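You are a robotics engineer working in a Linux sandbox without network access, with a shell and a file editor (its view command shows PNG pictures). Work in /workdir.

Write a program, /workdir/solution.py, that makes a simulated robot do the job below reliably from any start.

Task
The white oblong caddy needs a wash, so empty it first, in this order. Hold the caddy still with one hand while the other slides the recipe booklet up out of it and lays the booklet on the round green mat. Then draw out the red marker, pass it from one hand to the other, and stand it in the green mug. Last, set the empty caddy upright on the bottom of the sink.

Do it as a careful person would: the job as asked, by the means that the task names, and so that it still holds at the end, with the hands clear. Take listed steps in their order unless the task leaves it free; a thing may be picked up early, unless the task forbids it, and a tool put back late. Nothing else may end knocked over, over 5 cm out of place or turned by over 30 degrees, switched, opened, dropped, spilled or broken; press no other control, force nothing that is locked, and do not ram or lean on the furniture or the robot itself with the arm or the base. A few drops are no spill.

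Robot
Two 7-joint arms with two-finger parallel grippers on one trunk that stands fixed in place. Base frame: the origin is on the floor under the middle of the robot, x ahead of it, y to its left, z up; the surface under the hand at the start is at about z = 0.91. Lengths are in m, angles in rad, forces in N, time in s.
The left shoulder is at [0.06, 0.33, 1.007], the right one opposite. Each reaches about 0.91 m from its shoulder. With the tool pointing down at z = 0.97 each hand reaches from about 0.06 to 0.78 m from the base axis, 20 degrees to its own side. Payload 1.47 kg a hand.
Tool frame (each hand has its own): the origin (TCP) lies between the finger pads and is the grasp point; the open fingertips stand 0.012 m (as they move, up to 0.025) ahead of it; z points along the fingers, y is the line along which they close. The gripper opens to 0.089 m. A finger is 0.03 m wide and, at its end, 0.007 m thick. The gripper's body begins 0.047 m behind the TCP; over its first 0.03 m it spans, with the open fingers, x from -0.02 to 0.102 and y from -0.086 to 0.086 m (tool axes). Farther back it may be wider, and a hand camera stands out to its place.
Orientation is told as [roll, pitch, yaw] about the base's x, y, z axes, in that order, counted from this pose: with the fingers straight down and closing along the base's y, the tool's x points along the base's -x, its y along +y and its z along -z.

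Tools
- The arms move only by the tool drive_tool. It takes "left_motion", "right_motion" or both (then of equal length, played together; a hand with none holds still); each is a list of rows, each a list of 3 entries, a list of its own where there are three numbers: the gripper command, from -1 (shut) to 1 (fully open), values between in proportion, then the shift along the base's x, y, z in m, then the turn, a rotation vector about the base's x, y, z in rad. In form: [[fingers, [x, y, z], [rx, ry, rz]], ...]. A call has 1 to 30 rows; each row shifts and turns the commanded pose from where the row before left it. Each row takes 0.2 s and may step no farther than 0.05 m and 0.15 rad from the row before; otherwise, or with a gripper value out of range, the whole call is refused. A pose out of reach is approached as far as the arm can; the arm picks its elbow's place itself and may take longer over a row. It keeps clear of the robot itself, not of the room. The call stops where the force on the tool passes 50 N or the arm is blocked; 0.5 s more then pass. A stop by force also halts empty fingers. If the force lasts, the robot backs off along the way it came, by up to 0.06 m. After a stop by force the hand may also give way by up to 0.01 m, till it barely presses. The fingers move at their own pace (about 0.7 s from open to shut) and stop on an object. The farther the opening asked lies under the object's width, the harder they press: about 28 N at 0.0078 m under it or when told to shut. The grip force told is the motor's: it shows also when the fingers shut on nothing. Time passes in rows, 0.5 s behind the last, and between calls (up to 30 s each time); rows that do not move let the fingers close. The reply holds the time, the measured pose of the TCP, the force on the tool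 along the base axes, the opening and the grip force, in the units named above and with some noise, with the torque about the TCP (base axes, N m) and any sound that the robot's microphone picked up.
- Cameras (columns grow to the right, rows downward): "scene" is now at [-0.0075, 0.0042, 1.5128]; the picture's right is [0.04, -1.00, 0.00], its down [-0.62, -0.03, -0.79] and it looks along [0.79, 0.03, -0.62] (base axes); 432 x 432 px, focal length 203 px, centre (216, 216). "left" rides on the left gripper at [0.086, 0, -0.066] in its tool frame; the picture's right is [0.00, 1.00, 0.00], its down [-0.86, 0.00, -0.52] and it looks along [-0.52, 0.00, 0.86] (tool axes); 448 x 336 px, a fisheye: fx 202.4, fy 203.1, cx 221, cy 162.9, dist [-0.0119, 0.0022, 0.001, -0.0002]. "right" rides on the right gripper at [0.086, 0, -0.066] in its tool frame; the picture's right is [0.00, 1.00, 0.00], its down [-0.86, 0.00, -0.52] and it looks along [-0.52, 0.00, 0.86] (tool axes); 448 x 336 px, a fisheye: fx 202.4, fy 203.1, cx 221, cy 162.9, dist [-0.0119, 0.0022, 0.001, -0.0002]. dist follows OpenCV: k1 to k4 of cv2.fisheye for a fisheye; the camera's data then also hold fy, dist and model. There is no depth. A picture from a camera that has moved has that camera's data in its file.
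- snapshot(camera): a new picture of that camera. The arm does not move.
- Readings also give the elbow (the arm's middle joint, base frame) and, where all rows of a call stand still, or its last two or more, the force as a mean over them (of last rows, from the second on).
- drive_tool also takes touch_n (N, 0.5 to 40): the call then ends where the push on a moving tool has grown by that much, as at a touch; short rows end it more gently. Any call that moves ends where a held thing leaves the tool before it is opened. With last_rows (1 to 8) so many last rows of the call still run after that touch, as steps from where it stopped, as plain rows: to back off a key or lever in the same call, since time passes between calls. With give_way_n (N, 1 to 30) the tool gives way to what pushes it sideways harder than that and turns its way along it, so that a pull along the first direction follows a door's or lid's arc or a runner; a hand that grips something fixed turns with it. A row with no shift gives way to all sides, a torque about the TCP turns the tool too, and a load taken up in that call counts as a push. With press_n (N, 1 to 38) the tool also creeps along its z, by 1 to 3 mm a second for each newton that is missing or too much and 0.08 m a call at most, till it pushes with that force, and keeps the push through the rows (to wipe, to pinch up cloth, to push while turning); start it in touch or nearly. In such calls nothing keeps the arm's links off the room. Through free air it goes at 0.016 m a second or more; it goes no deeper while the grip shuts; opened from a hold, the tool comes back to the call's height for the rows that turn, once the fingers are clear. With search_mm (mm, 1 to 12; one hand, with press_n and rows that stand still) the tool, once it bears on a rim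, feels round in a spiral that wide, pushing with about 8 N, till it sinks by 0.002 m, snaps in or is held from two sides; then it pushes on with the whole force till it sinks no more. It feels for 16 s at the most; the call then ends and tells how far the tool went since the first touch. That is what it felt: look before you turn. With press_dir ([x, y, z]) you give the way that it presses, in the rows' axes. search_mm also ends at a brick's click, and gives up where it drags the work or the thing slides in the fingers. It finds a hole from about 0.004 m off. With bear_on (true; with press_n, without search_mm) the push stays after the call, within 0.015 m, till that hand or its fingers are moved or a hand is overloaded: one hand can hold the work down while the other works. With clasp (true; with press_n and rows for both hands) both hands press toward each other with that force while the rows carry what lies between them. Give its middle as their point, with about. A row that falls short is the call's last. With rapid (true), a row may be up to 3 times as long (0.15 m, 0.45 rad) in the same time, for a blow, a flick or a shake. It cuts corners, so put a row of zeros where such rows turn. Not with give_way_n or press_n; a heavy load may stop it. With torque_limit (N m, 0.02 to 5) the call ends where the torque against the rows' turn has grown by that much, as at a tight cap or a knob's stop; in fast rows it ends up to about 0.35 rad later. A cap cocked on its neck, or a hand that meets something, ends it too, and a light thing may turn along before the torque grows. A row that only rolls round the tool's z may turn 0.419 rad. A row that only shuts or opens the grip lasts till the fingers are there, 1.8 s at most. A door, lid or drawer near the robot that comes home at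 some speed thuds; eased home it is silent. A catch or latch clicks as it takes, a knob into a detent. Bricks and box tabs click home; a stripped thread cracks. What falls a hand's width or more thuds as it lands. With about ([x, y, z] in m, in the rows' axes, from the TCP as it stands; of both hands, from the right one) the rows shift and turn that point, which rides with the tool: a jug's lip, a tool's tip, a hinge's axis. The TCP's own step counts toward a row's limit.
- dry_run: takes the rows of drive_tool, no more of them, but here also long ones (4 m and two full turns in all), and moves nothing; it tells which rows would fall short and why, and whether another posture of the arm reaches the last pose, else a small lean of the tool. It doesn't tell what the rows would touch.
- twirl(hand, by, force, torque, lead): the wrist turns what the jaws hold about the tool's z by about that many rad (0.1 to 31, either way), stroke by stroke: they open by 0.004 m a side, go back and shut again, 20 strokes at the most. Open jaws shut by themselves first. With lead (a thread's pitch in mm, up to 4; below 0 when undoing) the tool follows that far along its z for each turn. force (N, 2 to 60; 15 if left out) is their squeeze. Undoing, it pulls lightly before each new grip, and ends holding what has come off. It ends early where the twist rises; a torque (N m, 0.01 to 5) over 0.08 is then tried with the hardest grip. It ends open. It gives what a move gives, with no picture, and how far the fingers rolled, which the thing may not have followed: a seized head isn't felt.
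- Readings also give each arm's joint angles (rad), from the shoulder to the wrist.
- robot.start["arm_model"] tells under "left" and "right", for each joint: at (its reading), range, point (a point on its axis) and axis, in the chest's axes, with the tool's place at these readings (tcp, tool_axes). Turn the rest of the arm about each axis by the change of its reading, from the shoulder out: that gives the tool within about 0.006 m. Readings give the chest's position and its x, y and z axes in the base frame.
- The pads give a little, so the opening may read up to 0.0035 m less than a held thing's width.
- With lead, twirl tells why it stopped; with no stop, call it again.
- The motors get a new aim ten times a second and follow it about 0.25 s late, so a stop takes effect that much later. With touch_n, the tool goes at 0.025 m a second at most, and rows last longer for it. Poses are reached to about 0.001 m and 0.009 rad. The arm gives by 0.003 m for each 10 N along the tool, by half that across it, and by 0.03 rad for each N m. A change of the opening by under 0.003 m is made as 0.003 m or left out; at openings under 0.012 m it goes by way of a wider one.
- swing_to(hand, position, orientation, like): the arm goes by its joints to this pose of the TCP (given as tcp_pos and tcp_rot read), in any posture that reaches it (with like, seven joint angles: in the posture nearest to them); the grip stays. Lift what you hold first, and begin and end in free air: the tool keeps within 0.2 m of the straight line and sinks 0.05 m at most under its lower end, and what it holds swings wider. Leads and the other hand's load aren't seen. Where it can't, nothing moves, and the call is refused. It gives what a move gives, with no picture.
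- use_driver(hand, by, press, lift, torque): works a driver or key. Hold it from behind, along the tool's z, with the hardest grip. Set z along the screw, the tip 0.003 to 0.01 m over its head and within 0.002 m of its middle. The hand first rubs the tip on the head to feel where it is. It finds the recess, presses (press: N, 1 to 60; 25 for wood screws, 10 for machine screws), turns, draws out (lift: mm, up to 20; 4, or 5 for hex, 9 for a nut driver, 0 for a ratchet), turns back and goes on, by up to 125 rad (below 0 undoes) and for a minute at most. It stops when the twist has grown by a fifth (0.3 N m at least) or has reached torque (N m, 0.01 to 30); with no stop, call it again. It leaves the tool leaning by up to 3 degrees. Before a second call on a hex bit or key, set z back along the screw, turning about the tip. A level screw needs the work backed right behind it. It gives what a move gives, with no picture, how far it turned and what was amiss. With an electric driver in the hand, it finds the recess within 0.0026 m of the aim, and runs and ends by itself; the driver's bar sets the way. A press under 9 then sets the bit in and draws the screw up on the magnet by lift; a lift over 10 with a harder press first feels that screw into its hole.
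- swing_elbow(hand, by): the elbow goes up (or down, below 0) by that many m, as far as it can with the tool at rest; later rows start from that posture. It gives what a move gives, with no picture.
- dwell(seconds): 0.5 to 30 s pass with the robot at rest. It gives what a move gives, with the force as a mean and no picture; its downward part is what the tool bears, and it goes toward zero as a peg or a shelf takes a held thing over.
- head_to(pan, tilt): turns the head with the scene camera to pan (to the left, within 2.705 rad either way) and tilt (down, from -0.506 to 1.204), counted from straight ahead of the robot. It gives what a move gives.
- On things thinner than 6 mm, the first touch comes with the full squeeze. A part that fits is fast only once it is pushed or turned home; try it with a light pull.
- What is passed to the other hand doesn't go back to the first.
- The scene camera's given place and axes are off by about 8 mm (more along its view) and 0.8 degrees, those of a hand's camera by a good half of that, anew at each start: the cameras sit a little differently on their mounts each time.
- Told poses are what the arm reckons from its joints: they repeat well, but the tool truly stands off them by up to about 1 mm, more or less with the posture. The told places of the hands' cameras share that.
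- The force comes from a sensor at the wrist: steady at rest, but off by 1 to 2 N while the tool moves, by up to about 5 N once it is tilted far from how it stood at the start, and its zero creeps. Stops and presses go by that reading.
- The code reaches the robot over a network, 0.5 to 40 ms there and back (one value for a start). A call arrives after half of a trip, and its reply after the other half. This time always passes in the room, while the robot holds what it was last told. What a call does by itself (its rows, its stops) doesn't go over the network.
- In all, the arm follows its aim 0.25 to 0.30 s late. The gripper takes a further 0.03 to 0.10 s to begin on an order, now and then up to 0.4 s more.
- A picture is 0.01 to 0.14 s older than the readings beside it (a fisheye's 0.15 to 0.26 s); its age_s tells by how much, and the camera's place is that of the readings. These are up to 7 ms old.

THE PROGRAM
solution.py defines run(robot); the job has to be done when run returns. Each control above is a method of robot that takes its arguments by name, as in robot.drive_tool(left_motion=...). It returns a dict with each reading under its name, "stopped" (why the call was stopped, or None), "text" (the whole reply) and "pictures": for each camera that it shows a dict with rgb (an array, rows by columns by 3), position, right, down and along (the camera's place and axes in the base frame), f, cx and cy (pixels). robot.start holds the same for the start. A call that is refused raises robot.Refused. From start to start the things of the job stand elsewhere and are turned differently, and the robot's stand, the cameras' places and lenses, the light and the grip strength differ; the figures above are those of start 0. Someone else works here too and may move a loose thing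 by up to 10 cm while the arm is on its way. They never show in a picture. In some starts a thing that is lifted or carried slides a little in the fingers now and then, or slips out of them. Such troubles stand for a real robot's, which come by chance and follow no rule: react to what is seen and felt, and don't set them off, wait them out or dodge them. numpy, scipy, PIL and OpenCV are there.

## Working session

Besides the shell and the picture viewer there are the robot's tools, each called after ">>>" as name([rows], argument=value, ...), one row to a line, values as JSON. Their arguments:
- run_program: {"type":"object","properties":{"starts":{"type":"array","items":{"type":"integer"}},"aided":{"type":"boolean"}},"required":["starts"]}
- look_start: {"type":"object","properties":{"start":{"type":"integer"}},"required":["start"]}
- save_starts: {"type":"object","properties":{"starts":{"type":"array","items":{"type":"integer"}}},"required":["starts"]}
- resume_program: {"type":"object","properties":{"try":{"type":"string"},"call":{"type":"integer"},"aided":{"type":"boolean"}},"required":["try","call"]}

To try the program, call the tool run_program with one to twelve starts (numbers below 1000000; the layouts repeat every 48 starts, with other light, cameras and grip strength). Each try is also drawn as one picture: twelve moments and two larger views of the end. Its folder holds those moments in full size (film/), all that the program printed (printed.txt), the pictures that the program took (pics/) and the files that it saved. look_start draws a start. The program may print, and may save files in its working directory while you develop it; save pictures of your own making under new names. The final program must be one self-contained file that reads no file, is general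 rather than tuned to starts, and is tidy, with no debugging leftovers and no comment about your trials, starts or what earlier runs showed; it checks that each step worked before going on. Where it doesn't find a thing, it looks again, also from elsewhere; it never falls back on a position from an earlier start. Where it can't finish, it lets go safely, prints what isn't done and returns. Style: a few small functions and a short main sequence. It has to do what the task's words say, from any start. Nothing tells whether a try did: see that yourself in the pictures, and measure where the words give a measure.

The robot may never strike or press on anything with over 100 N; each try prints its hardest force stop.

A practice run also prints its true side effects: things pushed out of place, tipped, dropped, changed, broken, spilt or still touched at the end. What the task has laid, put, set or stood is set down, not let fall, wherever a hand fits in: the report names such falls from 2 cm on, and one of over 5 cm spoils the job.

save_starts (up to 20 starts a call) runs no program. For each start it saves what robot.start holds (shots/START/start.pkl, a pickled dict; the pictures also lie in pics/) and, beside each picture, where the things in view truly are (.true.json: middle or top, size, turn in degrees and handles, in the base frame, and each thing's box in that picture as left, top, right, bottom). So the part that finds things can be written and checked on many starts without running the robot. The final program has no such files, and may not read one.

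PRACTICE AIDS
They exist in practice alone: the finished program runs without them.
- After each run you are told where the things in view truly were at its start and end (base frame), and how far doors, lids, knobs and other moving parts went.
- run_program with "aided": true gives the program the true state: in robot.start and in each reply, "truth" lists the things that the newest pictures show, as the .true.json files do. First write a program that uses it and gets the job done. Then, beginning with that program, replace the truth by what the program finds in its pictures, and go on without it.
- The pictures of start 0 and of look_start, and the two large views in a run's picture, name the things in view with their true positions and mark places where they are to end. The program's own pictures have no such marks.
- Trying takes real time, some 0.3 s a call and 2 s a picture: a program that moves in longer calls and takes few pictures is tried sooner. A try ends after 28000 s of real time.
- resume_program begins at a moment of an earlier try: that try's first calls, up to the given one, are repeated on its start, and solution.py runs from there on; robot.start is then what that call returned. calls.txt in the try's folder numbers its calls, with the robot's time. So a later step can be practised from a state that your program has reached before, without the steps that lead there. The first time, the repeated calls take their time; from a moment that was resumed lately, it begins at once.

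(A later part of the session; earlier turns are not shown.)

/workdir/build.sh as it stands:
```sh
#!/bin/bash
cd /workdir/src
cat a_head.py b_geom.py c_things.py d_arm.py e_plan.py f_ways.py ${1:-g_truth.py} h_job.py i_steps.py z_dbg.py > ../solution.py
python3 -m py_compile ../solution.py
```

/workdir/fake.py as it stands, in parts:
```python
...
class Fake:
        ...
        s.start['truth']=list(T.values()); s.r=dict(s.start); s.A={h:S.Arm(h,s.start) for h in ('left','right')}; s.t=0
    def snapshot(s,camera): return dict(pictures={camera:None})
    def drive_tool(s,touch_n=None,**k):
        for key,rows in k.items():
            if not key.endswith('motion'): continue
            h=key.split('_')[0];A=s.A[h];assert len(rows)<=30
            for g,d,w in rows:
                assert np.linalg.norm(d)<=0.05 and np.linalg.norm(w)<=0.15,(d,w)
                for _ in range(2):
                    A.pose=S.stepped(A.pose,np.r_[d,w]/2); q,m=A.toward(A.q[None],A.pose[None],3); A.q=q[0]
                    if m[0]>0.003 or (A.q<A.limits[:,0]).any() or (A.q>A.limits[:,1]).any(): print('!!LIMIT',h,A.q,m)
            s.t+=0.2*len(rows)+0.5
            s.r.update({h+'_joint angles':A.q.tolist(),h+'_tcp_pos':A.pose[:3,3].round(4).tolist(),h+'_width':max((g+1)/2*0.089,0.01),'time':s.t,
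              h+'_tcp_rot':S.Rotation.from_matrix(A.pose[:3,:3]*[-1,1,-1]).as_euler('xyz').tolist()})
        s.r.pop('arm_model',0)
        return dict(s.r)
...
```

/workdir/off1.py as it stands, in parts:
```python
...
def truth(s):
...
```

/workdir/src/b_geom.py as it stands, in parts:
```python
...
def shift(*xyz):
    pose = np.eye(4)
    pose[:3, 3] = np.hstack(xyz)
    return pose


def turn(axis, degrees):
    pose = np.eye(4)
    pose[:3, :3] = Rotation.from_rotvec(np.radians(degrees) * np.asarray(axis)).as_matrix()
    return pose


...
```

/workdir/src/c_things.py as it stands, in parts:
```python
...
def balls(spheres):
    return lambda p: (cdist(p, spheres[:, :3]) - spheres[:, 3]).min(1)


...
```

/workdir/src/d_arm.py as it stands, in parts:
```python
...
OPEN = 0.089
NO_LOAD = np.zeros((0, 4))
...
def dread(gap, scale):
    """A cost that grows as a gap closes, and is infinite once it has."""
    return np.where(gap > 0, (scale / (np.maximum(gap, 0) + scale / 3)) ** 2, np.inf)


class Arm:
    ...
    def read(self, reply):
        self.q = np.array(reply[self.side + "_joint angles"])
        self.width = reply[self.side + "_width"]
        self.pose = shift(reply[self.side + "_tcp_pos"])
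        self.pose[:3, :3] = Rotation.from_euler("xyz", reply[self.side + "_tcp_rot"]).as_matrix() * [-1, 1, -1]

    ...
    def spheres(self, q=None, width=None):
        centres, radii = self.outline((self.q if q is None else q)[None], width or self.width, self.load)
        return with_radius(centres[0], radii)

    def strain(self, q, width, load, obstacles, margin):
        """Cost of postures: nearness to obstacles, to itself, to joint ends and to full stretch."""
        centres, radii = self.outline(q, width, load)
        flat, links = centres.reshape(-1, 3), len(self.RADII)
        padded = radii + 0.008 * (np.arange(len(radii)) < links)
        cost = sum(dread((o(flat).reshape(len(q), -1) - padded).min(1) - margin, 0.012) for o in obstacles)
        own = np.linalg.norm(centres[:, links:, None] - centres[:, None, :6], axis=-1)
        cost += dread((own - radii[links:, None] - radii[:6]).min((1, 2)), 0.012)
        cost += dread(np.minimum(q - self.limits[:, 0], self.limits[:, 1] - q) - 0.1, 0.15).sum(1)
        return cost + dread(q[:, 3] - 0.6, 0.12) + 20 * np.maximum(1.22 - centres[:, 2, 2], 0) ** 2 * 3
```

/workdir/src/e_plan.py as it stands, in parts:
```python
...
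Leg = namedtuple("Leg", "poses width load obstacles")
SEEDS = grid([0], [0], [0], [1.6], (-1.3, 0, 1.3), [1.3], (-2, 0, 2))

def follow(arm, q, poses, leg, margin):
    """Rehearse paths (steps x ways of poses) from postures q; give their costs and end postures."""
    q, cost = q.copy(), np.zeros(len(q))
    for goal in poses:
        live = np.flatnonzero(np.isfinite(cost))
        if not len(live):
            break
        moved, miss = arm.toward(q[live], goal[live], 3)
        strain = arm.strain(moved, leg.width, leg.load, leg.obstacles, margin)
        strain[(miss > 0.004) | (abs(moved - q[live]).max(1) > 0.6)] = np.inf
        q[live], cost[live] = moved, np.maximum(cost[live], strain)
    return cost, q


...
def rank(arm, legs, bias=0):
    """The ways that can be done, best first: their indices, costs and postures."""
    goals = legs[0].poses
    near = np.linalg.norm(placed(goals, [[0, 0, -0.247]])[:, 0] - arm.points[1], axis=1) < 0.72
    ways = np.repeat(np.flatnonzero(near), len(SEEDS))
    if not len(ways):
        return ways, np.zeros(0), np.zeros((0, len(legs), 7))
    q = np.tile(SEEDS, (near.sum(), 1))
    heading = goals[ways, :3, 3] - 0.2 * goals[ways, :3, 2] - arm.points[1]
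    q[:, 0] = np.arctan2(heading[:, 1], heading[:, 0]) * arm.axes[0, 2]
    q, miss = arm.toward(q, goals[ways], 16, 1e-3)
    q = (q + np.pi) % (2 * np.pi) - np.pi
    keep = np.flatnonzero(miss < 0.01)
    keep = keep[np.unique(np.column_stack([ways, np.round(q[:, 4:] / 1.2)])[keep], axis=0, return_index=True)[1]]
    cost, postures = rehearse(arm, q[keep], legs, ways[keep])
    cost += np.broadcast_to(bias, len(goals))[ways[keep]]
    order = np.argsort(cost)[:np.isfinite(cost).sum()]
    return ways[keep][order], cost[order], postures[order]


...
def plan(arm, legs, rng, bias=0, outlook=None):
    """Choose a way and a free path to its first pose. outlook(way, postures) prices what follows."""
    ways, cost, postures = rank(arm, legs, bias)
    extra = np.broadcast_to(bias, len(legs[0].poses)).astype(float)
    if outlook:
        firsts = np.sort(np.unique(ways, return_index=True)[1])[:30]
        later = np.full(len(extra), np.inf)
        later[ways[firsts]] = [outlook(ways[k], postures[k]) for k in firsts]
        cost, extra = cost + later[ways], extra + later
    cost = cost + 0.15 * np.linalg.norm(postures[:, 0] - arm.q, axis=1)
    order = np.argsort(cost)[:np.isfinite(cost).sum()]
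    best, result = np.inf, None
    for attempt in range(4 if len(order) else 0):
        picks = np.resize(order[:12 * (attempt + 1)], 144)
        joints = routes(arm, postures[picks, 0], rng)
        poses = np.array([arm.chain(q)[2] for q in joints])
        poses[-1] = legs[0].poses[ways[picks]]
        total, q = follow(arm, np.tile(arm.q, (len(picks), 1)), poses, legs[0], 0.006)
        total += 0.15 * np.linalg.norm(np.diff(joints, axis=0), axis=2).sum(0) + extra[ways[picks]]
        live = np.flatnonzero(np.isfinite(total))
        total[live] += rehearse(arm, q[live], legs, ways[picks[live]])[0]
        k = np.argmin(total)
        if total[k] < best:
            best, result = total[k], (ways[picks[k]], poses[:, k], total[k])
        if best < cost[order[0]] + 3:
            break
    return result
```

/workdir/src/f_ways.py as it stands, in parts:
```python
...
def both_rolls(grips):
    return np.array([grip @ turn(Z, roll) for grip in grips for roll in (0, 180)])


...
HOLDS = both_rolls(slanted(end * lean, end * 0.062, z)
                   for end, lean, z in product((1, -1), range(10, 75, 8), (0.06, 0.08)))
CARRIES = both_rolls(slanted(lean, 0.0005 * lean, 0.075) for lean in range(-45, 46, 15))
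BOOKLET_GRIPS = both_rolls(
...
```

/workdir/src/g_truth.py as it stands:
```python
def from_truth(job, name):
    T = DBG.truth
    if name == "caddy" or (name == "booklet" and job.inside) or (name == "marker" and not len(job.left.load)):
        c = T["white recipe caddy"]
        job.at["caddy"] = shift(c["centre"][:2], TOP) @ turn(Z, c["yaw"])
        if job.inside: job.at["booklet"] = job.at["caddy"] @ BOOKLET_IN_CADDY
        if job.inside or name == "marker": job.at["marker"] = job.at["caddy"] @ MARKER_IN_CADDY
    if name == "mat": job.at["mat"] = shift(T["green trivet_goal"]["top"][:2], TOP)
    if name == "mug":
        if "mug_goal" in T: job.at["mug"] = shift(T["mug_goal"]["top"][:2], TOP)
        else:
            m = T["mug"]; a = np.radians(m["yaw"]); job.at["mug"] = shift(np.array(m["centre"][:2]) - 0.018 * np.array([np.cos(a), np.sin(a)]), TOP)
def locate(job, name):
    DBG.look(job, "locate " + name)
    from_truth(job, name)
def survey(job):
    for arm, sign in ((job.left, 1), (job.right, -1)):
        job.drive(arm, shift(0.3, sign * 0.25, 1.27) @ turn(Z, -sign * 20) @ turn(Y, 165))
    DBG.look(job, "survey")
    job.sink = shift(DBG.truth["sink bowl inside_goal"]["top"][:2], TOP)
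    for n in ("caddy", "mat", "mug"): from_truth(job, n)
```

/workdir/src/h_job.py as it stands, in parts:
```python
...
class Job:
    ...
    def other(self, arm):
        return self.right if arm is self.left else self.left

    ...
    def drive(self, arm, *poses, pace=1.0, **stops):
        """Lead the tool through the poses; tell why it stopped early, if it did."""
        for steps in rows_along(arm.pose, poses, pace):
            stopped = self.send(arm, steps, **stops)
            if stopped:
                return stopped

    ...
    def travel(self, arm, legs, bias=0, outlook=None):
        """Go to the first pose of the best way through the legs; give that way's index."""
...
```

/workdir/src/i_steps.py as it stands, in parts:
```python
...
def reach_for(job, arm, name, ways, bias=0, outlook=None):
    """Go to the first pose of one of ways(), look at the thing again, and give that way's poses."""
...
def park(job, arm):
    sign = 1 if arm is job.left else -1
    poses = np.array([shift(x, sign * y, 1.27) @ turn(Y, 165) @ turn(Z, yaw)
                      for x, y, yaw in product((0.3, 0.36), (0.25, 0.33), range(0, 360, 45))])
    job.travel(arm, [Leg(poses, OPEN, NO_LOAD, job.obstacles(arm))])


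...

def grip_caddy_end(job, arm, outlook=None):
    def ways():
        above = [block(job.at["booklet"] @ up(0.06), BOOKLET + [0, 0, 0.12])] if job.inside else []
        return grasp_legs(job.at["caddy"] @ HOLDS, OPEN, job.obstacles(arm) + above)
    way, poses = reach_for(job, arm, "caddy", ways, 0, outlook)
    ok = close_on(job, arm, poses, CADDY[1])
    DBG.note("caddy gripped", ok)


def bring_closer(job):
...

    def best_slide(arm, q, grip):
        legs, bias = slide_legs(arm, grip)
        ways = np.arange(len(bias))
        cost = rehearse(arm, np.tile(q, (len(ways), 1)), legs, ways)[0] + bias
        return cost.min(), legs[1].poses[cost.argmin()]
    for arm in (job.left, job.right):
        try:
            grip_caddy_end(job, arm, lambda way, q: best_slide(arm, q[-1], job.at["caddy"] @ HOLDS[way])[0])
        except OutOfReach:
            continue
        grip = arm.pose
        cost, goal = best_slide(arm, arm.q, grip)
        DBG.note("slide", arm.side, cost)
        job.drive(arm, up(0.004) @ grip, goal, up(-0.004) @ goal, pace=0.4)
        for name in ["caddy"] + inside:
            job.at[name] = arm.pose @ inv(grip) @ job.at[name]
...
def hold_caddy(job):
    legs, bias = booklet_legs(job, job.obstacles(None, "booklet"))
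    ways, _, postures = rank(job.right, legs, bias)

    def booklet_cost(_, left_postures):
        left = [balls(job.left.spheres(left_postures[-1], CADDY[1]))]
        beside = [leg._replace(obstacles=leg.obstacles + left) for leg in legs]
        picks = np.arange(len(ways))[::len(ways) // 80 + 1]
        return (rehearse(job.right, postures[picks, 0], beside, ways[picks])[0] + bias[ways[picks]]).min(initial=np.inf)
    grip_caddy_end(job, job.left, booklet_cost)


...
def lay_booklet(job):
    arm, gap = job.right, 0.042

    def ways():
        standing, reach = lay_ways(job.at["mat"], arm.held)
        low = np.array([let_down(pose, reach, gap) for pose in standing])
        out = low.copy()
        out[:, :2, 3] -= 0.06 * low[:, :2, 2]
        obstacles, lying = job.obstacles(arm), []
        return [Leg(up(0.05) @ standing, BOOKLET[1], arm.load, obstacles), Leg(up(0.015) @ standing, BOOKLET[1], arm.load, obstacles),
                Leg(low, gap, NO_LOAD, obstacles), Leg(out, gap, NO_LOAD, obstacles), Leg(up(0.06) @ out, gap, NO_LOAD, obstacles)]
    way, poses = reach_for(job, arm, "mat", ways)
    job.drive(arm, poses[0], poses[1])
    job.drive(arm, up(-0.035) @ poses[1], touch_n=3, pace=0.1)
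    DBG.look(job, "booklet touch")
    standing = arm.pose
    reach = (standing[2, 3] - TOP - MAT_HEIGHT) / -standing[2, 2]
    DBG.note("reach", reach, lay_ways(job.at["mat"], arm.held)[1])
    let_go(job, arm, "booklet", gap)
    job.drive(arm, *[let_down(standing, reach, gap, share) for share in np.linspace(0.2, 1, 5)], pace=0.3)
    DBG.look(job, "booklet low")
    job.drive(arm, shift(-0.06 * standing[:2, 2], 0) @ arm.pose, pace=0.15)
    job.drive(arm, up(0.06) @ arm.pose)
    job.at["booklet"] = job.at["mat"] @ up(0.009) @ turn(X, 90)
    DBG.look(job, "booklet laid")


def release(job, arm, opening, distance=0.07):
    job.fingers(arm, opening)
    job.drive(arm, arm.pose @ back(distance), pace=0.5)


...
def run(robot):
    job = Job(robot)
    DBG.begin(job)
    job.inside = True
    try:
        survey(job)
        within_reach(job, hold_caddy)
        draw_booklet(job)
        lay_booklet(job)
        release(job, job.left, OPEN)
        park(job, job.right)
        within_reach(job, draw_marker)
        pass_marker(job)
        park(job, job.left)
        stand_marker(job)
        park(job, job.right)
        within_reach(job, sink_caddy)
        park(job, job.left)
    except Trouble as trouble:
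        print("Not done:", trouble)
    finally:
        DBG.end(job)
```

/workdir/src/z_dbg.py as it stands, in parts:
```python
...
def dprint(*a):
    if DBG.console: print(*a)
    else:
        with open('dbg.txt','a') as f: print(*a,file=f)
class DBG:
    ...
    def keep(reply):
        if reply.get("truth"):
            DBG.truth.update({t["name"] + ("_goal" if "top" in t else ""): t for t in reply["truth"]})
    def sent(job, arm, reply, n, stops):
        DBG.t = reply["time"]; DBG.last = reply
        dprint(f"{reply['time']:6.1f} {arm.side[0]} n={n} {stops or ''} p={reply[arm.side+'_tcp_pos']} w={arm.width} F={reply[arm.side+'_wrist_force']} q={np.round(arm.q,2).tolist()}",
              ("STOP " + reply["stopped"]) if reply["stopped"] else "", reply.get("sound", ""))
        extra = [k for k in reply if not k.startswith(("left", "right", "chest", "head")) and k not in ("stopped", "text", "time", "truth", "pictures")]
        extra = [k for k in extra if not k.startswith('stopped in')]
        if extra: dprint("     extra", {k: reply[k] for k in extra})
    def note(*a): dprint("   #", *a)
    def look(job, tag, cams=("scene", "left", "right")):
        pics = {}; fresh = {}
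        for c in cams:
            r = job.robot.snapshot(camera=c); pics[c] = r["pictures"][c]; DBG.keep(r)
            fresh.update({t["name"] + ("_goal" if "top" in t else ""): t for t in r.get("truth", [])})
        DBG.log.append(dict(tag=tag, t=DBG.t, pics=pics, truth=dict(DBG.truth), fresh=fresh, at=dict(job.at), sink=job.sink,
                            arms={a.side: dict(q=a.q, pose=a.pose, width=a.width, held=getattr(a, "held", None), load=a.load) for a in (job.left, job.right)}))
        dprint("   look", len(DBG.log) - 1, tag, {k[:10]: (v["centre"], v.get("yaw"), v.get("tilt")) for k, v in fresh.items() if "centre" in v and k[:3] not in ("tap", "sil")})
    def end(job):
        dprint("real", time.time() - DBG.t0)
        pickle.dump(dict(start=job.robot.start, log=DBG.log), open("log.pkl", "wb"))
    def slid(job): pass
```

```bash
cd /workdir; python3 - <<'E'
import re
def sub(f,a,b):
    s=open(f).read(); assert a in s,(f,a); open(f,'w').write(s.replace(a,b))
sub('src/e_plan.py','''def follow(arm, q, poses, leg, margin):
    """Rehearse paths (steps x ways of poses) from postures q; give their costs and end postures."""
    q, cost = q.copy(), np.zeros(len(q))
    for goal in poses:
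''','''def follow(arm, q, poses, leg, margin, grace=0):
    """Rehearse paths (steps x ways of poses) from postures q; give their costs and end postures.

    The first steps of grace may be spent on getting out of a tight spot.
    """
    q, cost = q.copy(), np.zeros(len(q))
    for k, goal in enumerate(poses):
''')
sub('src/e_plan.py','''        strain[(miss''','''        strain = np.minimum(strain, 10 + 5 * k) if k < grace else strain
        strain[(miss''')
sub('src/e_plan.py','''    best, result = np.inf, None
''','''    best, result = np.inf, None
    tight = np.isinf(arm.strain(arm.q[None], *legs[0][1:], 0.008)[0])
''')
sub('src/e_plan.py','poses, legs[0], 0.006)','poses, legs[0], 0.006, 6 * tight)')
sub('src/d_arm.py','dread(q[:, 3] - 0.6, 0.12) + 20 * np.maximum(1.22 - centres[:, 2, 2], 0) ** 2 * 3','dread(q[:, 3] - 0.7, 0.15) + 60 * np.maximum(1.22 - centres[:, 2, 2], 0) ** 2')
sub('src/f_ways.py','''CARRIES =''','''DRAGS = both_rolls(shift(end * 0.073, 0, 0.075) @ turn(Z, skew) @ turn(Y, 180 + end * lean)
                   for end, lean, skew in product((1, -1), range(10, 75, 16), range(-24, 25, 12)))
CARRIES =''')
sub('src/i_steps.py','''def grip_caddy_end(job, arm, outlook=None):''','''def grip_caddy_end(job, arm, grips, outlook, bias=0):''')
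sub('src/i_steps.py','''job.at["caddy"] @ HOLDS, OPEN''','''job.at["caddy"] @ grips, OPEN''')
sub('src/i_steps.py','''"caddy", ways, 0, outlook)''','''"caddy", ways, bias, outlook)''')
sub('src/i_steps.py','''grip_caddy_end(job, job.left, booklet_cost)''','''grip_caddy_end(job, job.left, HOLDS, booklet_cost)''')
sub('src/i_steps.py','''grip_caddy_end(job, arm, lambda way, q: best_slide(arm, q[-1], job.at["caddy"] @ HOLDS[way])[0])''','''grip_caddy_end(job, arm, DRAGS, lambda way, q: best_slide(arm, q[-1], job.at["caddy"] @ DRAGS[way])[0], 20 * abs(DRAGS[:, 0, 1]))''')
sub('src/i_steps.py','''    way, poses = reach_for(job, arm, "mat", ways)
''','''    try:
        way, poses = reach_for(job, arm, "mat", ways)
    except OutOfReach:
        DBG.note("out of reach lay")
        release(job, job.left, OPEN)
        park(job, job.left)
        way, poses = reach_for(job, arm, "mat", ways)
''')
sub('src/i_steps.py','''        release(job, job.left, OPEN)
        park(job, job.right)''','''        if job.left.opening < 0.01:
            release(job, job.left, OPEN)
        park(job, job.right)''')
sub('src/g_truth.py','''    for arm, sign in ((job.left, 1), (job.right, -1)):
        job.drive(arm, shift(0.3, sign * 0.25, 1.27) @ turn(Z, -sign * 20) @ turn(Y, 165))
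''','''    job.robot.head_to(pan=0, tilt=0.75)
    for arm, sign in ((job.left, 1), (job.right, -1)):
        poses = np.array([shift(0.3, sign * 0.25, 1.27) @ turn(Z, yaw) @ turn(Y, 165) for yaw in (-20, -10, 0, 10, 20)])
        job.travel(arm, [Leg(poses, OPEN, NO_LOAD, [lambda p: np.hypot(np.maximum(p[:, 2] - 1.12, 0), np.maximum(0.25 - p[:, 0], 0)), balls(job.other(arm).spheres())])], sign * np.arange(5) * 0.3)
''')
sub('src/z_dbg.py','''        if reply.get("truth"):
''','''        if reply.get("truth"):
            for t in reply["truth"]:
                k = t["name"] + ("_goal" if "top" in t else ""); f = "top" if "top" in t else "centre"
                if k in DBG.truth and np.linalg.norm(np.subtract(t[f], DBG.truth[k][f])) > 0.004 and k[:4] in ("whit", "mug_", "gree"): dprint("   MOVED", k, DBG.truth[k][f], DBG.truth[k].get("yaw"), "->", t[f], t.get("yaw"))
''')
sub('src/z_dbg.py','''DBG.last = reply
''','''DBG.last = reply; DBG.keep(reply)
''')
sub('fake.py','''    def snapshot''','''    def head_to(s,pan,tilt): return dict(s.r)
    def snapshot''')
sub('fake.py','''        s.r.pop('arm_model',0)''','''        s.r.pop('arm_model',0); s.r.pop('truth',0)''')
E
./build.sh; cat > sum.sh <<'E'
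cat "$@" | awk '/=== start/{printf "\n%s:",$3} /# plan/{printf " %s%s",substr($3,1,1),$5} /LIMIT/{printf " LIMIT"} /out of reach|slid|Not done|Error/{printf " [%s]",$0} /took/{printf " (%s,%s)",$2,$4}' | sort -n; echo
E
export OMP_NUM_THREADS=1 OPENBLAS_NUM_THREADS=1; (python3 -u fake.py 10 12 16 44 45 > f0.txt 2>&1 & python3 -u fake.py 37 38 40 17 47 > f1.txt 2>&1; wait); bash sum.sh f0.txt f1.txt
```

```text
10: l1.3 r-0.7 l13.2 r1.1 r9.6 r0.6 l3.1 l12.2 r12.5 l0.4 r6.3 r0.6 l2.1 l1.4 l0.4 (52.0,151)
12: l1.0 r-0.2 l4.3 r1.9 [   # out of reach lay] l0.8 r7.8 r0.4 [   # out of reach draw_marker] l12.3 [   # slide left 10.39451717242199] l0.7 [   # slid to [ 0.48 -0.05] 8] l3.0 l14.1 r14.4 l0.5 r8.7 r0.8 l1.3 l1.7 l0.5 (53.0,152)
16: l1.2 r-0.5 [   # out of reach hold_caddy] [Not done: neither hand reaches the caddy] (2.4,18)
17: l1.2 r-0.5 [   # out of reach hold_caddy] l13.7 [   # slide left 10.927073560739672] l0.6 [   # slid to [ 0.48 -0.05] 88] l2.9 r1.1 r7.8 r0.5 l2.9 [Not done: the left arm finds no free way] (43.9,96)
37: l1.0 r-0.0 l3.6 r16.3 r7.7 r0.4 l2.4 l11.9 r12.4 l0.4 r6.2 r0.6 l1.3 l1.8 l0.5 (37.1,137)
38: l1.2 r-0.2 l12.0 r1.1 r9.0 r0.6 l3.6 l12.1 r12.7 l0.4 r6.3 r0.6 l1.4 l1.6 l0.5 (33.0,150)
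40: l1.2 r-0.0 l7.1 r3.0 r10.0 r0.6 [   # out of reach draw_marker] l10.9 [   # slide left 9.38175188261198] l0.5 [   # slid to [ 0.44 -0.05] -88] l2.7 [Not done: the left arm finds no free way] (27.8,81)
44: l1.0 r-0.0 l3.6 r5.6 r9.1 r0.5 l2.9 l12.7 r13.4 l0.5 r7.7 r0.7 l1.4 l1.7 l0.5 (42.5,140)
45: l1.0 r-0.5 l3.8 r1.6 r7.9 r0.5 l3.4 l13.5 r14.1 l0.6 r8.5 r0.8 l2.0 l1.3 l0.5 (32.2,124)
47: l1.1 r-0.7 l18.1 r1.1 r8.7 r0.5 l3.3 l12.9 r13.5 l0.6 r7.6 r0.7 l2.3 l1.6 l0.5 (36.7,149)
```

```bash
cd /workdir; sed -n '/=== start 10$/,/=== start 12$/p' f0.txt | grep -v look | head -12 | cut -c1-170; sed -n '/=== start 47$/,$p' f1.txt | grep -v look | head -12 | cut -c1-170; grep -h prices f0.txt f1.txt; python3 - <<'E'
import pickle
A=pickle.load(open('all.pkl','rb'))
for n in (17,40,7):print([(k,v.get('centre',v.get('top'))) for k,v in A[n].items() if k[:3] in('mug','sin')])
E
```

```text
=== start 10
   # plan left 0 1.3
   5.3 l n=24  p=[0.3152, 0.172, 1.28] w=0.089 F=[0.0, 0.0, 0.0] q=[0.11, -0.45, 0.19, 1.54, 0.22, 1.94, -0.82]  
  10.6 l n=24  p=[0.2792, 0.2144, 1.305] w=0.089 F=[0.0, 0.0, 0.0] q=[-0.44, -0.68, 0.28, 1.58, 0.44, 2.06, 0.82]  
  15.9 l n=24  p=[0.3, 0.25, 1.27] w=0.089 F=[0.0, 0.0, 0.0] q=[-1.11, -0.95, 0.37, 1.74, 0.65, 2.12, 2.31]  
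   # plan right 4 -0.7
  17.6 r n=6  p=[0.3, -0.25, 1.27] w=0.089 F=[0.0, 0.0, 0.0] q=[1.38, -0.85, -0.33, 1.77, -0.47, 1.95, -2.59]  
   # plan left 23 13.2
  21.3 l n=16  p=[0.4786, 0.3327, 1.1395] w=0.089 F=[0.0, 0.0, 0.0] q=[-1.0, -0.32, 0.53, 1.93, 0.77, 1.61, 2.24]  
  25.0 l n=16  p=[0.4341, -0.0533, 1.0318] w=0.089 F=[0.0, 0.0, 0.0] q=[-0.5, -0.47, 1.09, 2.31, 1.49, 0.75, 1.62]  
  25.9 l n=2  p=[0.4341, -0.0534, 1.0318] w=0.089 F=[0.0, 0.0, 0.0] q=[-0.5, -0.47, 1.09, 2.31, 1.49, 0.75, 1.62]  
  27.2 l n=4 {'touch_n': 6} p=[0.4528, -0.0995, 0.99] w=0.089 F=[0.0, 0.0, 0.0] q=[-0.89, -0.27, 1.63, 2.19, 1.54, 0.51, 1.53]  
=== start 47
   # plan left 0 1.1
   5.3 l n=24  p=[0.2145, 0.1668, 1.3142] w=0.089 F=[0.0, 0.0, 0.0] q=[0.2, -0.58, 0.18, 1.48, 0.28, 2.14, -0.68]  
  10.6 l n=24  p=[0.2307, 0.2027, 1.3196] w=0.089 F=[0.0, 0.0, 0.0] q=[-0.47, -0.74, 0.25, 1.52, 0.49, 2.2, 0.84]  
  15.9 l n=24  p=[0.3, 0.25, 1.27] w=0.089 F=[0.0, 0.0, 0.0] q=[-1.21, -0.97, 0.36, 1.73, 0.69, 2.16, 2.25]  
   # plan right 4 -0.7
  18.0 r n=8  p=[0.3, -0.25, 1.27] w=0.089 F=[0.0, 0.0, 0.0] q=[1.59, -0.91, -0.36, 1.76, -0.56, 2.03, -2.47]  
   # plan left 27 18.1
  21.7 l n=16  p=[0.482, 0.3111, 1.1873] w=0.089 F=[0.0, 0.0, 0.0] q=[-0.95, -0.17, 0.44, 1.82, 0.97, 1.81, 1.87]  
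  25.4 l n=16  p=[0.4453, -0.0667, 1.0244] w=0.089 F=[0.0, 0.0, 0.0] q=[-0.47, 0.05, 1.01, 2.12, 1.21, 0.94, 1.23]  
  26.3 l n=2  p=[0.4452, -0.0668, 1.0245] w=0.089 F=[0.0, 0.0, 0.0] q=[-0.47, 0.05, 1.01, 2.12, 1.21, 0.94, 1.23]  
  27.6 l n=4 {'touch_n': 6} p=[0.4386, -0.1215, 0.99] w=0.089 F=[0.0, 0.0, 0.0] q=[-0.31, 0.27, 1.04, 2.08, 1.15, 0.66, 1.24]  
   # prices [3.9 4.1 4.7 5.9 5.3 9.8 7.  inf 9.8 inf]
   # prices [ 5.1  4.5  5.9  6.3  6.5 10.2  8.   inf 10.8  inf]
   # prices [3.9 4.  4.8 5.9 5.4 9.7 7.1 inf 9.9 inf]
   # prices [ 4.6  4.1  5.4  5.9  6.   9.8  7.6  inf 10.3  inf]
   # prices [4.  4.  4.8 5.8 5.4 9.7 7.  inf 9.9 inf]
   # prices [3.8 4.  4.7 5.9 5.3 9.7 6.9 inf 9.8 inf]
   # prices [inf inf inf inf inf inf inf inf inf inf]
   # prices [ inf 10.5  inf  inf  inf  inf  inf  inf  inf  inf]
   # prices [3.9 4.  4.7 5.8 5.3 9.7 6.9 inf 9.8 inf]
[('mug_goal', [0.916, -0.323, 0.917]), ('sink bowl inside_goal', [0.702, 0.375, 0.74])]
[('sink bowl inside_goal', [0.602, 0.375, 0.74])]
[('mug_goal', [0.91, -0.27, 0.917]), ('sink bowl inside_goal', [0.702, 0.325, 0.74])]
```

```bash
cd /workdir; cat > ed.py <<'E'
def sub(f,a,b):
    s=open(f).read(); assert s.count(a)==1,(f,a,s.count(a)); open(f,'w').write(s.replace(a,b))
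E
python3 - <<'E'
from ed import sub
sub('src/d_arm.py','dread(q[:, 3] - 0.7, 0.15)','dread(q[:, 3] - 0.6, 0.15)')
sub('src/e_plan.py','''    ways = np.repeat(np.flatnonzero(near), len(SEEDS))
''','''    ways = np.repeat(np.flatnonzero(near), len(SEEDS) + 1)
''')
sub('src/e_plan.py','''    q = np.tile(SEEDS, (near.sum(), 1))
''','''    q = np.tile(np.vstack([arm.q, SEEDS]), (near.sum(), 1))
''')
sub('src/e_plan.py','''arm.axes[0, 2]
''','''arm.axes[0, 2]
    q[::len(SEEDS) + 1] = arm.q
''')
sub('src/e_plan.py','cost = cost + 0.15 * np','cost = cost + 0.3 * np')
sub('src/e_plan.py','total += 0.15 * np','total += 0.3 * np')
sub('src/g_truth.py','for yaw in (-20, -10, 0, 10, 20)','for yaw in (0, 10, 20, 30, 40)')
sub('src/g_truth.py','sign * np.arange(5) * 0.3','np.arange(5) * 0.1')
sub('src/z_dbg.py','''        pickle.dump(dict(start''','''        try: DBG.look(job, "end")
        except Exception as e: dprint(e)
        pickle.dump(dict(start''')
E
./build.sh;export OMP_NUM_THREADS=1 OPENBLAS_NUM_THREADS=1; (python3 -u fake.py 10 17 > f0.txt 2>&1 & python3 -u fake.py 38 47 > f1.txt 2>&1; wait); bash sum.sh f0.txt f1.txt; grep -A4 === f0.txt f1.txt | cut -c1-150; df -h /workdir | tail -1; du -sh runs/007*
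```

```text
10: l0.9 r0.4 l3.7 r1.1 r10.1 r0.9 l3.6 l13.0 r14.2 l0.6 r7.5 r0.8 l2.2 l1.5 l0.6 (47.6,126)
17: l0.6 r0.5 [   # out of reach hold_caddy] l13.4 [   # slide left 10.929723438078764] l0.9 [   # slid to [ 0.48 -0.05] 88] l3.2 r1.2 r8.1 r0.8 l3.2 l22.2 r22.3 l0.7 r21.2 r1.3 l1.7 l2.0 l0.8 (42.9,156)
38: l0.7 r0.6 l5.4 r1.2 r9.3 r0.8 l3.8 l12.3 r12.9 l0.4 r6.4 r0.9 l1.7 l1.7 l0.6 (43.6,115)
47: l0.6 r0.6 l3.4 r1.2 r9.0 r0.8 l3.6 l13.1 r13.9 l0.7 r7.6 r0.9 l2.5 l1.7 l0.6 (40.4,121)

f0.txt:=== start 10
f0.txt-   # plan left 1 0.9
f0.txt-   2.9 l n=12  p=[0.3, 0.25, 1.27] w=0.089 F=[0.0, 0.0, 0.0] q=[0.37, -0.69, 0.05, 1.78, -0.12, 1.82, -2.6]  
f0.txt-   # plan right 0 0.4
f0.txt-   4.2 r n=4  p=[0.3, -0.25, 1.27] w=0.089 F=[0.0, 0.0, 0.0] q=[1.27, -0.78, -0.29, 1.76, -0.46, 1.96, -2.31]  
--
f0.txt:=== start 17
f0.txt-   # plan left 1 0.6
f0.txt-   1.7 l n=6  p=[0.3, 0.25, 1.27] w=0.089 F=[0.0, 0.0, 0.0] q=[0.64, -0.69, -0.06, 1.78, -0.23, 1.85, -2.46]  
f0.txt-   # plan right 0 0.5
f0.txt-   3.2 r n=5  p=[0.3, -0.25, 1.27] w=0.089 F=[0.0, 0.0, 0.0] q=[1.09, -0.75, -0.24, 1.77, -0.39, 1.91, -2.4]  
--
f1.txt:=== start 38
f1.txt-   # plan left 1 0.7
f1.txt-   2.1 l n=8  p=[0.3, 0.25, 1.27] w=0.089 F=[0.0, 0.0, 0.0] q=[0.44, -0.69, 0.02, 1.78, -0.15, 1.83, -2.56]  
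f1.txt-   # plan right 0 0.6
f1.txt-   3.6 r n=5  p=[0.3, -0.25, 1.27] w=0.089 F=[0.0, 0.0, 0.0] q=[0.86, -0.72, -0.16, 1.79, -0.29, 1.86, -2.53]  
--
f1.txt:=== start 47
f1.txt-   # plan left 1 0.6
f1.txt-   2.1 l n=8  p=[0.3, 0.25, 1.27] w=0.089 F=[0.0, 0.0, 0.0] q=[0.6, -0.69, -0.04, 1.78, -0.21, 1.85, -2.48]  
f1.txt-   # plan right 0 0.6
f1.txt-   4.0 r n=7  p=[0.3, -0.25, 1.27] w=0.089 F=[0.0, 0.0, 0.0] q=[1.48, -0.83, -0.33, 1.75, -0.55, 2.03, -2.19]  
/dev/vda        252G  1.5G   80G   2% /
44M	runs/007_start1
```

>>> run_program(starts=[2,3,4,5,6,7,9,12,17,21,26,30], aided=true)

```text
start 2: the program ran to its end; ended at 184 s after 115 calls; force stops 0; side effects: none; picture: runs/009_start2/film.png
truly, at the start (base frame, m): white recipe caddy middle [0.422, -0.107, 0.957], turned -106.0 degrees; recipe booklet middle [0.448, -0.102, 1.017], turned -106.0 degrees; green trivet top [0.424, -0.3, 0.916], turned 90.0 degrees; mug top [0.836, -0.025, 0.917], turned -70.0 degrees; sink bowl inside top [0.652, 0.375, 0.74], turned -90.0 degrees; marker cap middle [0.392, -0.158, 1.012], turned -106.0 degrees; silicone trivet middle [0.424, -0.3, 0.913], turned 90.0 degrees
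truly, at the end (base frame, m): white recipe caddy middle [0.607, 0.294, 0.787], turned -75.0 degrees; recipe booklet middle [0.406, -0.312, 0.919], turned 125.0 degrees; green trivet top [0.424, -0.3, 0.916], turned 90.0 degrees; red marker middle [0.848, -0.017, 0.966], turned 159.0 degrees; mug top [0.836, -0.025, 0.917], turned -70.0 degrees; sink bowl inside top [0.652, 0.375, 0.74], turned -90.0 degrees; silicone trivet middle [0.424, -0.3, 0.913], turned 90.0 degrees
truly, parts that move: tap spout turns from 0 (shut) to 60 (open) degrees: 0 at the start, 0 to 0 on the way, 0 at the end; tap lever turns from 0 (shut) to 40 (open) degrees: -0 at the start, -0 to -0 on the way, -0 at the end

start 3: the program ran to its end; ended at 176 s after 116 calls; force stops 0; side effects: none; picture: runs/009_start3/film.png
truly, at the start (base frame, m): white recipe caddy middle [0.351, 0.011, 0.957], turned 174.0 degrees; recipe booklet middle [0.361, -0.013, 1.017], turned 174.0 degrees; green trivet top [0.391, -0.3, 0.916], turned 90.0 degrees; mug top [0.532, -0.149, 0.917], turned 88.0 degrees; sink bowl inside top [0.602, 0.375, 0.74], turned -90.0 degrees; marker cap middle [0.295, 0.031, 1.012], turned 175.0 degrees; mug middle [0.533, -0.131, 0.957], turned 88.0 degrees; silicone trivet middle [0.391, -0.3, 0.913], turned 90.0 degrees
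truly, at the end (base frame, m): white recipe caddy middle [0.558, 0.294, 0.787], turned 180.0 degrees; recipe booklet middle [0.379, -0.281, 0.919], turned 34.0 degrees; green trivet top [0.391, -0.3, 0.916], turned 90.0 degrees; red marker middle [0.532, -0.152, 0.968], turned -103.0 degrees; mug top [0.532, -0.149, 0.917], turned 88.0 degrees; sink bowl inside top [0.602, 0.375, 0.74], turned -90.0 degrees; marker cap middle [0.532, -0.152, 1.027], turned -103.0 degrees; silicone trivet middle [0.391, -0.3, 0.913], turned 90.0 degrees; mug middle [0.533, -0.131, 0.957], turned 88.0 degrees; tap spout middle [0.759, 0.375, 1.182], turned to 0.0 degrees (shut 0.0, open 60.0)
truly, parts that move: tap spout turns from 0 (shut) to 60 (open) degrees: 0 at the start, 0 to 0 on the way, 0 at the end; tap lever turns from 0 (shut) to 40 (open) degrees: -0 at the start, -0 to -0 on the way, -0 at the end

start 4: the program ran to its end; ended at 169 s after 115 calls; force stops 0; side effects: none; picture: runs/009_start4/film.png
truly, at the start (base frame, m): white recipe caddy middle [0.375, -0.069, 0.957], turned -41.0 degrees; recipe booklet middle [0.381, -0.043, 1.017], turned -41.0 degrees; green trivet top [0.599, -0.3, 0.916], turned 90.0 degrees; red marker middle [0.386, -0.097, 0.962], turned -40.0 degrees; sink bowl inside top [0.602, 0.375, 0.74], turned -90.0 degrees; marker cap middle [0.409, -0.118, 1.012], turned -40.0 degrees; mug middle [0.564, -0.012, 0.957], turned 90.0 degrees; silicone trivet middle [0.599, -0.3, 0.913], turned 90.0 degrees
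truly, at the end (base frame, m): white recipe caddy middle [0.557, 0.294, 0.787], turned 0.0 degrees; recipe booklet middle [0.605, -0.291, 0.919], turned 150.0 degrees; green trivet top [0.599, -0.3, 0.916], turned 90.0 degrees; red marker middle [0.566, -0.016, 0.967], turned -43.0 degrees; mug top [0.564, -0.03, 0.917], turned 90.0 degrees; sink bowl inside top [0.602, 0.375, 0.74], turned -90.0 degrees; marker cap middle [0.569, 0.003, 1.022], turned -43.0 degrees; tap spout middle [0.759, 0.375, 1.182], turned to 0.0 degrees (shut 0.0, open 60.0); silicone trivet middle [0.599, -0.3, 0.913], turned 90.0 degrees; mug middle [0.564, -0.012, 0.957], turned 90.0 degrees
truly, parts that move: tap spout turns from 0 (shut) to 60 (open) degrees: 0 at the start, 0 to 0 on the way, 0 at the end; tap lever turns from 0 (shut) to 40 (open) degrees: -0 at the start, -0 to -0 on the way, -0 at the end

start 5: the program ran to its end; ended at 172 s after 114 calls; force stops 0; side effects: marker/cap was dropped, not set down; picture: runs/009_start5/film.png
truly, at the start (base frame, m): white recipe caddy middle [0.397, -0.026, 0.957], turned -58.0 degrees; recipe booklet middle [0.411, -0.003, 1.017], turned -58.0 degrees; green trivet top [0.402, -0.25, 0.916], turned 90.0 degrees; red marker middle [0.398, -0.056, 0.962], turned -58.0 degrees; sink bowl inside top [0.602, 0.425, 0.74], turned -90.0 degrees; marker cap middle [0.415, -0.083, 1.012], turned -58.0 degrees; silicone trivet middle [0.402, -0.25, 0.913], turned 90.0 degrees; mug middle [0.617, -0.022, 0.957], turned 113.0 degrees
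truly, at the end (base frame, m): white recipe caddy middle [0.557, 0.344, 0.787], turned 0.0 degrees; recipe booklet middle [0.397, -0.24, 0.919], turned 33.0 degrees; green trivet top [0.402, -0.25, 0.916], turned 90.0 degrees; red marker middle [0.481, -0.185, 0.917], turned -144.0 degrees; mug top [0.624, -0.038, 0.917], turned 113.0 degrees; sink bowl inside top [0.602, 0.425, 0.74], turned -90.0 degrees; silicone trivet middle [0.402, -0.25, 0.913], turned 90.0 degrees; marker cap middle [0.513, -0.235, 0.918], turned -144.0 degrees; tap spout middle [0.759, 0.425, 1.182], turned to 0.0 degrees (shut 0.0, open 60.0)
truly, parts that move: tap spout turns from 0 (shut) to 60 (open) degrees: 0 at the start, 0 to 0 on the way, 0 at the end; tap lever turns from 0 (shut) to 40 (open) degrees: -0 at the start, -0 to -0 on the way, -0 at the end

start 6: the program ran to its end; ended at 169 s after 116 calls; force stops 0; side effects: none; picture: runs/009_start6/film.png
truly, at the start (base frame, m): white recipe caddy middle [0.58, -0.086, 0.957], turned 126.0 degrees; recipe booklet middle [0.568, -0.11, 1.017], turned 126.0 degrees; green trivet top [0.606, -0.3, 0.916], turned 90.0 degrees; mug top [0.791, -0.008, 0.917], turned 158.0 degrees; sink bowl inside top [0.652, 0.375, 0.74], turned -90.0 degrees; marker cap middle [0.558, -0.031, 1.012], turned 126.0 degrees
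truly, at the end (base frame, m): white recipe caddy middle [0.606, 0.294, 0.787], turned 150.0 degrees; recipe booklet middle [0.609, -0.282, 0.919], turned -40.0 degrees; green trivet top [0.606, -0.3, 0.916], turned 90.0 degrees; red marker middle [0.802, -0.006, 0.966], turned -166.0 degrees; mug top [0.791, -0.008, 0.917], turned 158.0 degrees; sink bowl inside top [0.652, 0.375, 0.74], turned -90.0 degrees; silicone trivet middle [0.606, -0.3, 0.913], turned 90.0 degrees
truly, parts that move: tap lever turns from 0 (shut) to 40 (open) degrees: -0 at the start, -0 to -0 on the way, -0 at the end; tap spout turns from 0 (shut) to 60 (open) degrees: 0 at the start, 0 to 0 on the way, 0 at the end

start 7: the program ran to its end; ended at 215 s after 130 calls; force stops 0; side effects: none; picture: runs/009_start7/film.png
truly, at the start (base frame, m): white recipe caddy middle [0.719, -0.059, 0.957], turned 125.0 degrees; recipe booklet middle [0.707, -0.082, 1.017], turned 125.0 degrees; green trivet top [0.734, -0.35, 0.916], turned 90.0 degrees; mug top [0.91, -0.27, 0.917], turned -80.0 degrees; sink bowl inside top [0.702, 0.325, 0.74], turned -90.0 degrees; marker cap middle [0.698, -0.003, 1.012], turned 125.0 degrees
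truly, at the end (base frame, m): white recipe caddy middle [0.657, 0.243, 0.787], turned 165.0 degrees; recipe booklet middle [0.741, -0.355, 0.919], turned 60.0 degrees; green trivet top [0.734, -0.35, 0.916], turned 90.0 degrees; red marker middle [0.907, -0.271, 0.968], turned -154.0 degrees; mug top [0.91, -0.27, 0.917], turned -80.0 degrees; sink bowl inside top [0.702, 0.325, 0.74], turned -90.0 degrees
truly, parts that move: tap lever turns from 0 (shut) to 40 (open) degrees: -0 at the start, -0 to -0 on the way, -0 at the end; tap spout turns from 0 (shut) to 60 (open) degrees: 0 at the start, 0 to 0 on the way, 0 at the end; right sink counter sink cupboard door turns from 0 (shut) to 94 (open) degrees: 0 at the start, 0 to 0 on the way, 0 at the end

start 9: the program ran to its end; ended at 204 s after 128 calls; force stops 0; side effects: none; picture: runs/009_start9/film.png
truly, at the start (base frame, m): white recipe caddy middle [0.557, 0.035, 0.959], turned -41.0 degrees; recipe booklet middle [0.564, 0.06, 1.019], turned -41.0 degrees; green trivet top [0.403, -0.3, 0.916], turned 90.0 degrees; mug top [0.768, 0.035, 0.917], turned 66.0 degrees; sink bowl inside top [0.652, 0.375, 0.74], turned -90.0 degrees; marker cap middle [0.591, -0.015, 1.012], turned -40.0 degrees; silicone trivet middle [0.403, -0.3, 0.913], turned 90.0 degrees
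truly, at the end (base frame, m): white recipe caddy middle [0.479, -0.05, 0.957], turned -41.0 degrees; recipe booklet middle [0.405, -0.292, 0.919], turned -176.0 degrees; green trivet top [0.403, -0.3, 0.916], turned 90.0 degrees; red marker middle [0.778, 0.044, 0.966], turned -60.0 degrees; mug top [0.768, 0.035, 0.917], turned 66.0 degrees; sink bowl inside top [0.652, 0.375, 0.74], turned -90.0 degrees; silicone trivet middle [0.403, -0.3, 0.913], turned 90.0 degrees
truly, parts that move: tap lever turns from 0 (shut) to 40 (open) degrees: -0 at the start, -0 to -0 on the way, -0 at the end; tap spout turns from 0 (shut) to 60 (open) degrees: 0 at the start, 0 to 0 on the way, 0 at the end; right sink counter sink cupboard door turns from 0 (shut) to 94 (open) degrees: 0 at the start, 0 to 0 on the way, 0 at the end

start 12: the program ran to its end; ended at 212 s after 130 calls; force stops 0; side effects: none; picture: runs/009_start12/film.png
truly, at the start (base frame, m): white recipe caddy middle [0.734, -0.147, 0.957], turned 8.0 degrees; recipe booklet middle [0.719, -0.125, 1.017], turned 8.0 degrees; green trivet top [0.545, -0.3, 0.916], turned 90.0 degrees; mug top [0.834, -0.288, 0.917], turned 88.0 degrees; sink bowl inside top [0.602, 0.375, 0.74], turned -90.0 degrees
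truly, at the end (base frame, m): white recipe caddy middle [0.557, 0.296, 0.787], turned 0.0 degrees; recipe booklet middle [0.545, -0.291, 0.919], turned 31.0 degrees; green trivet top [0.545, -0.3, 0.916], turned 90.0 degrees; red marker middle [0.847, -0.282, 0.967], turned 162.0 degrees; mug top [0.834, -0.288, 0.917], turned 88.0 degrees; sink bowl inside top [0.602, 0.375, 0.74], turned -90.0 degrees; silicone trivet middle [0.545, -0.3, 0.913], turned 90.0 degrees; tap spout middle [0.759, 0.375, 1.182], turned to 0.0 degrees (shut 0.0, open 60.0)
truly, parts that move: tap spout turns from 0 (shut) to 60 (open) degrees: 0 at the start, 0 to 0 on the way, 0 at the end; tap lever turns from 0 (shut) to 40 (open) degrees: -0 at the start, -0 to -0 on the way, -0 at the end

start 17: the program ran to its end; ended at 221 s after 131 calls; force stops 0; side effects: none; picture: runs/009_start17/film.png
truly, at the start (base frame, m): white recipe caddy middle [0.668, -0.107, 0.957], turned 118.0 degrees; recipe booklet middle [0.653, -0.129, 1.017], turned 118.0 degrees; green trivet top [0.75, -0.3, 0.916], turned 90.0 degrees; mug top [0.916, -0.323, 0.917], turned -15.0 degrees; sink bowl inside top [0.702, 0.375, 0.74], turned -90.0 degrees; marker cap middle [0.653, -0.049, 1.012], turned 119.0 degrees
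truly, at the end (base frame, m): white recipe caddy middle [0.657, 0.295, 0.787], turned 105.0 degrees; recipe booklet middle [0.755, -0.289, 0.919], turned -18.0 degrees; green trivet top [0.75, -0.3, 0.916], turned 90.0 degrees; mug top [0.916, -0.323, 0.917], turned -15.0 degrees
truly, parts that move: tap spout turns from 0 (shut) to 60 (open) degrees: 0 at the start, 0 to 0 on the way, 0 at the end; tap lever turns from 0 (shut) to 40 (open) degrees: -0 at the start, -0 to -0 on the way, -0 at the end

start 21: the program ran to its end; ended at 166 s after 114 calls; force stops 0; side effects: none; picture: runs/009_start21/film.png
truly, at the start (base frame, m): white recipe caddy middle [0.402, -0.118, 0.957], turned -7.0 degrees; recipe booklet middle [0.393, -0.093, 1.017], turned -7.0 degrees; green trivet top [0.357, -0.3, 0.916], turned 90.0 degrees; red marker middle [0.426, -0.136, 0.962], turned -7.0 degrees; mug top [0.645, -0.154, 0.917], turned -39.0 degrees; sink bowl inside top [0.602, 0.375, 0.74], turned -90.0 degrees; marker cap middle [0.458, -0.14, 1.012], turned -7.0 degrees; silicone trivet middle [0.357, -0.3, 0.913], turned 90.0 degrees; mug middle [0.659, -0.165, 0.957], turned -39.0 degrees
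truly, at the end (base frame, m): white recipe caddy middle [0.557, 0.455, 0.787], turned 75.0 degrees; recipe booklet middle [0.291, -0.286, 0.919], turned -105.0 degrees; green trivet top [0.358, -0.3, 0.916], turned 90.0 degrees; red marker middle [0.65, -0.14, 0.967], turned -28.0 degrees; mug top [0.645, -0.154, 0.917], turned -39.0 degrees; sink bowl inside top [0.602, 0.375, 0.74], turned -90.0 degrees; silicone trivet middle [0.358, -0.3, 0.913], turned 90.0 degrees; tap spout middle [0.759, 0.375, 1.182], turned to 0.0 degrees (shut 0.0, open 60.0); marker cap middle [0.657, -0.123, 1.023], turned -28.0 degrees
truly, parts that move: tap spout turns from 0 (shut) to 60 (open) degrees: 0 at the start, 0 to 0 on the way, 0 at the end; tap lever turns from 0 (shut) to 40 (open) degrees: -0 at the start, -0 to -0 on the way, -0 at the end

start 26: the program ran to its end; ended at 171 s after 116 calls; force stops 0; side effects: none; picture: runs/009_start26/film.png
truly, at the start (base frame, m): white recipe caddy middle [0.59, 0.026, 0.959], turned -179.0 degrees; recipe booklet middle [0.603, 0.0, 1.017], turned -179.0 degrees; green trivet top [0.415, -0.35, 0.916], turned 90.0 degrees; mug top [0.511, -0.166, 0.917], turned 49.0 degrees; sink bowl inside top [0.652, 0.325, 0.74], turned -90.0 degrees; marker cap middle [0.532, 0.035, 1.013], turned 180.0 degrees; mug middle [0.523, -0.152, 0.957], turned 49.0 degrees
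truly, at the end (base frame, m): white recipe caddy middle [0.608, 0.245, 0.787], turned 180.0 degrees; recipe booklet middle [0.414, -0.346, 0.919], turned -120.0 degrees; green trivet top [0.415, -0.35, 0.916], turned 90.0 degrees; red marker middle [0.512, -0.165, 0.968], turned -79.0 degrees; mug top [0.511, -0.166, 0.917], turned 49.0 degrees; sink bowl inside top [0.652, 0.325, 0.74], turned -90.0 degrees; marker cap middle [0.512, -0.165, 1.027], turned -79.0 degrees; mug middle [0.523, -0.152, 0.957], turned 49.0 degrees; silicone trivet middle [0.415, -0.35, 0.913], turned 90.0 degrees
truly, parts that move: tap lever turns from 0 (shut) to 40 (open) degrees: -0 at the start, -0 to -0 on the way, -0 at the end; tap spout turns from 0 (shut) to 60 (open) degrees: 0 at the start, 0 to 0 on the way, 0 at the end

start 30: the program ran to its end; ended at 171 s after 115 calls; force stops 0; side effects: none; picture: runs/009_start30/film.png
truly, at the start (base frame, m): white recipe caddy middle [0.579, 0.051, 0.957], turned -1.0 degrees; recipe booklet middle [0.567, 0.075, 1.017], turned -1.0 degrees; green trivet top [0.646, -0.25, 0.916], turned 90.0 degrees; mug top [0.79, -0.028, 0.917], turned -105.0 degrees; sink bowl inside top [0.652, 0.425, 0.74], turned -90.0 degrees; marker cap middle [0.636, 0.035, 1.012], turned -1.0 degrees
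truly, at the end (base frame, m): white recipe caddy middle [0.608, 0.344, 0.787], turned 0.0 degrees; recipe booklet middle [0.653, -0.222, 0.919], turned -30.0 degrees; green trivet top [0.646, -0.25, 0.916], turned 90.0 degrees; red marker middle [0.798, -0.016, 0.967], turned -152.0 degrees; mug top [0.79, -0.028, 0.917], turned -105.0 degrees; sink bowl inside top [0.652, 0.425, 0.74], turned -90.0 degrees
truly, parts that move: tap spout turns from 0 (shut) to 60 (open) degrees: 0 at the start, 0 to 0 on the way, 0 at the end; tap lever turns from 0 (shut) to 40 (open) degrees: -0 at the start, -0 to -0 on the way, -0 at the end
```

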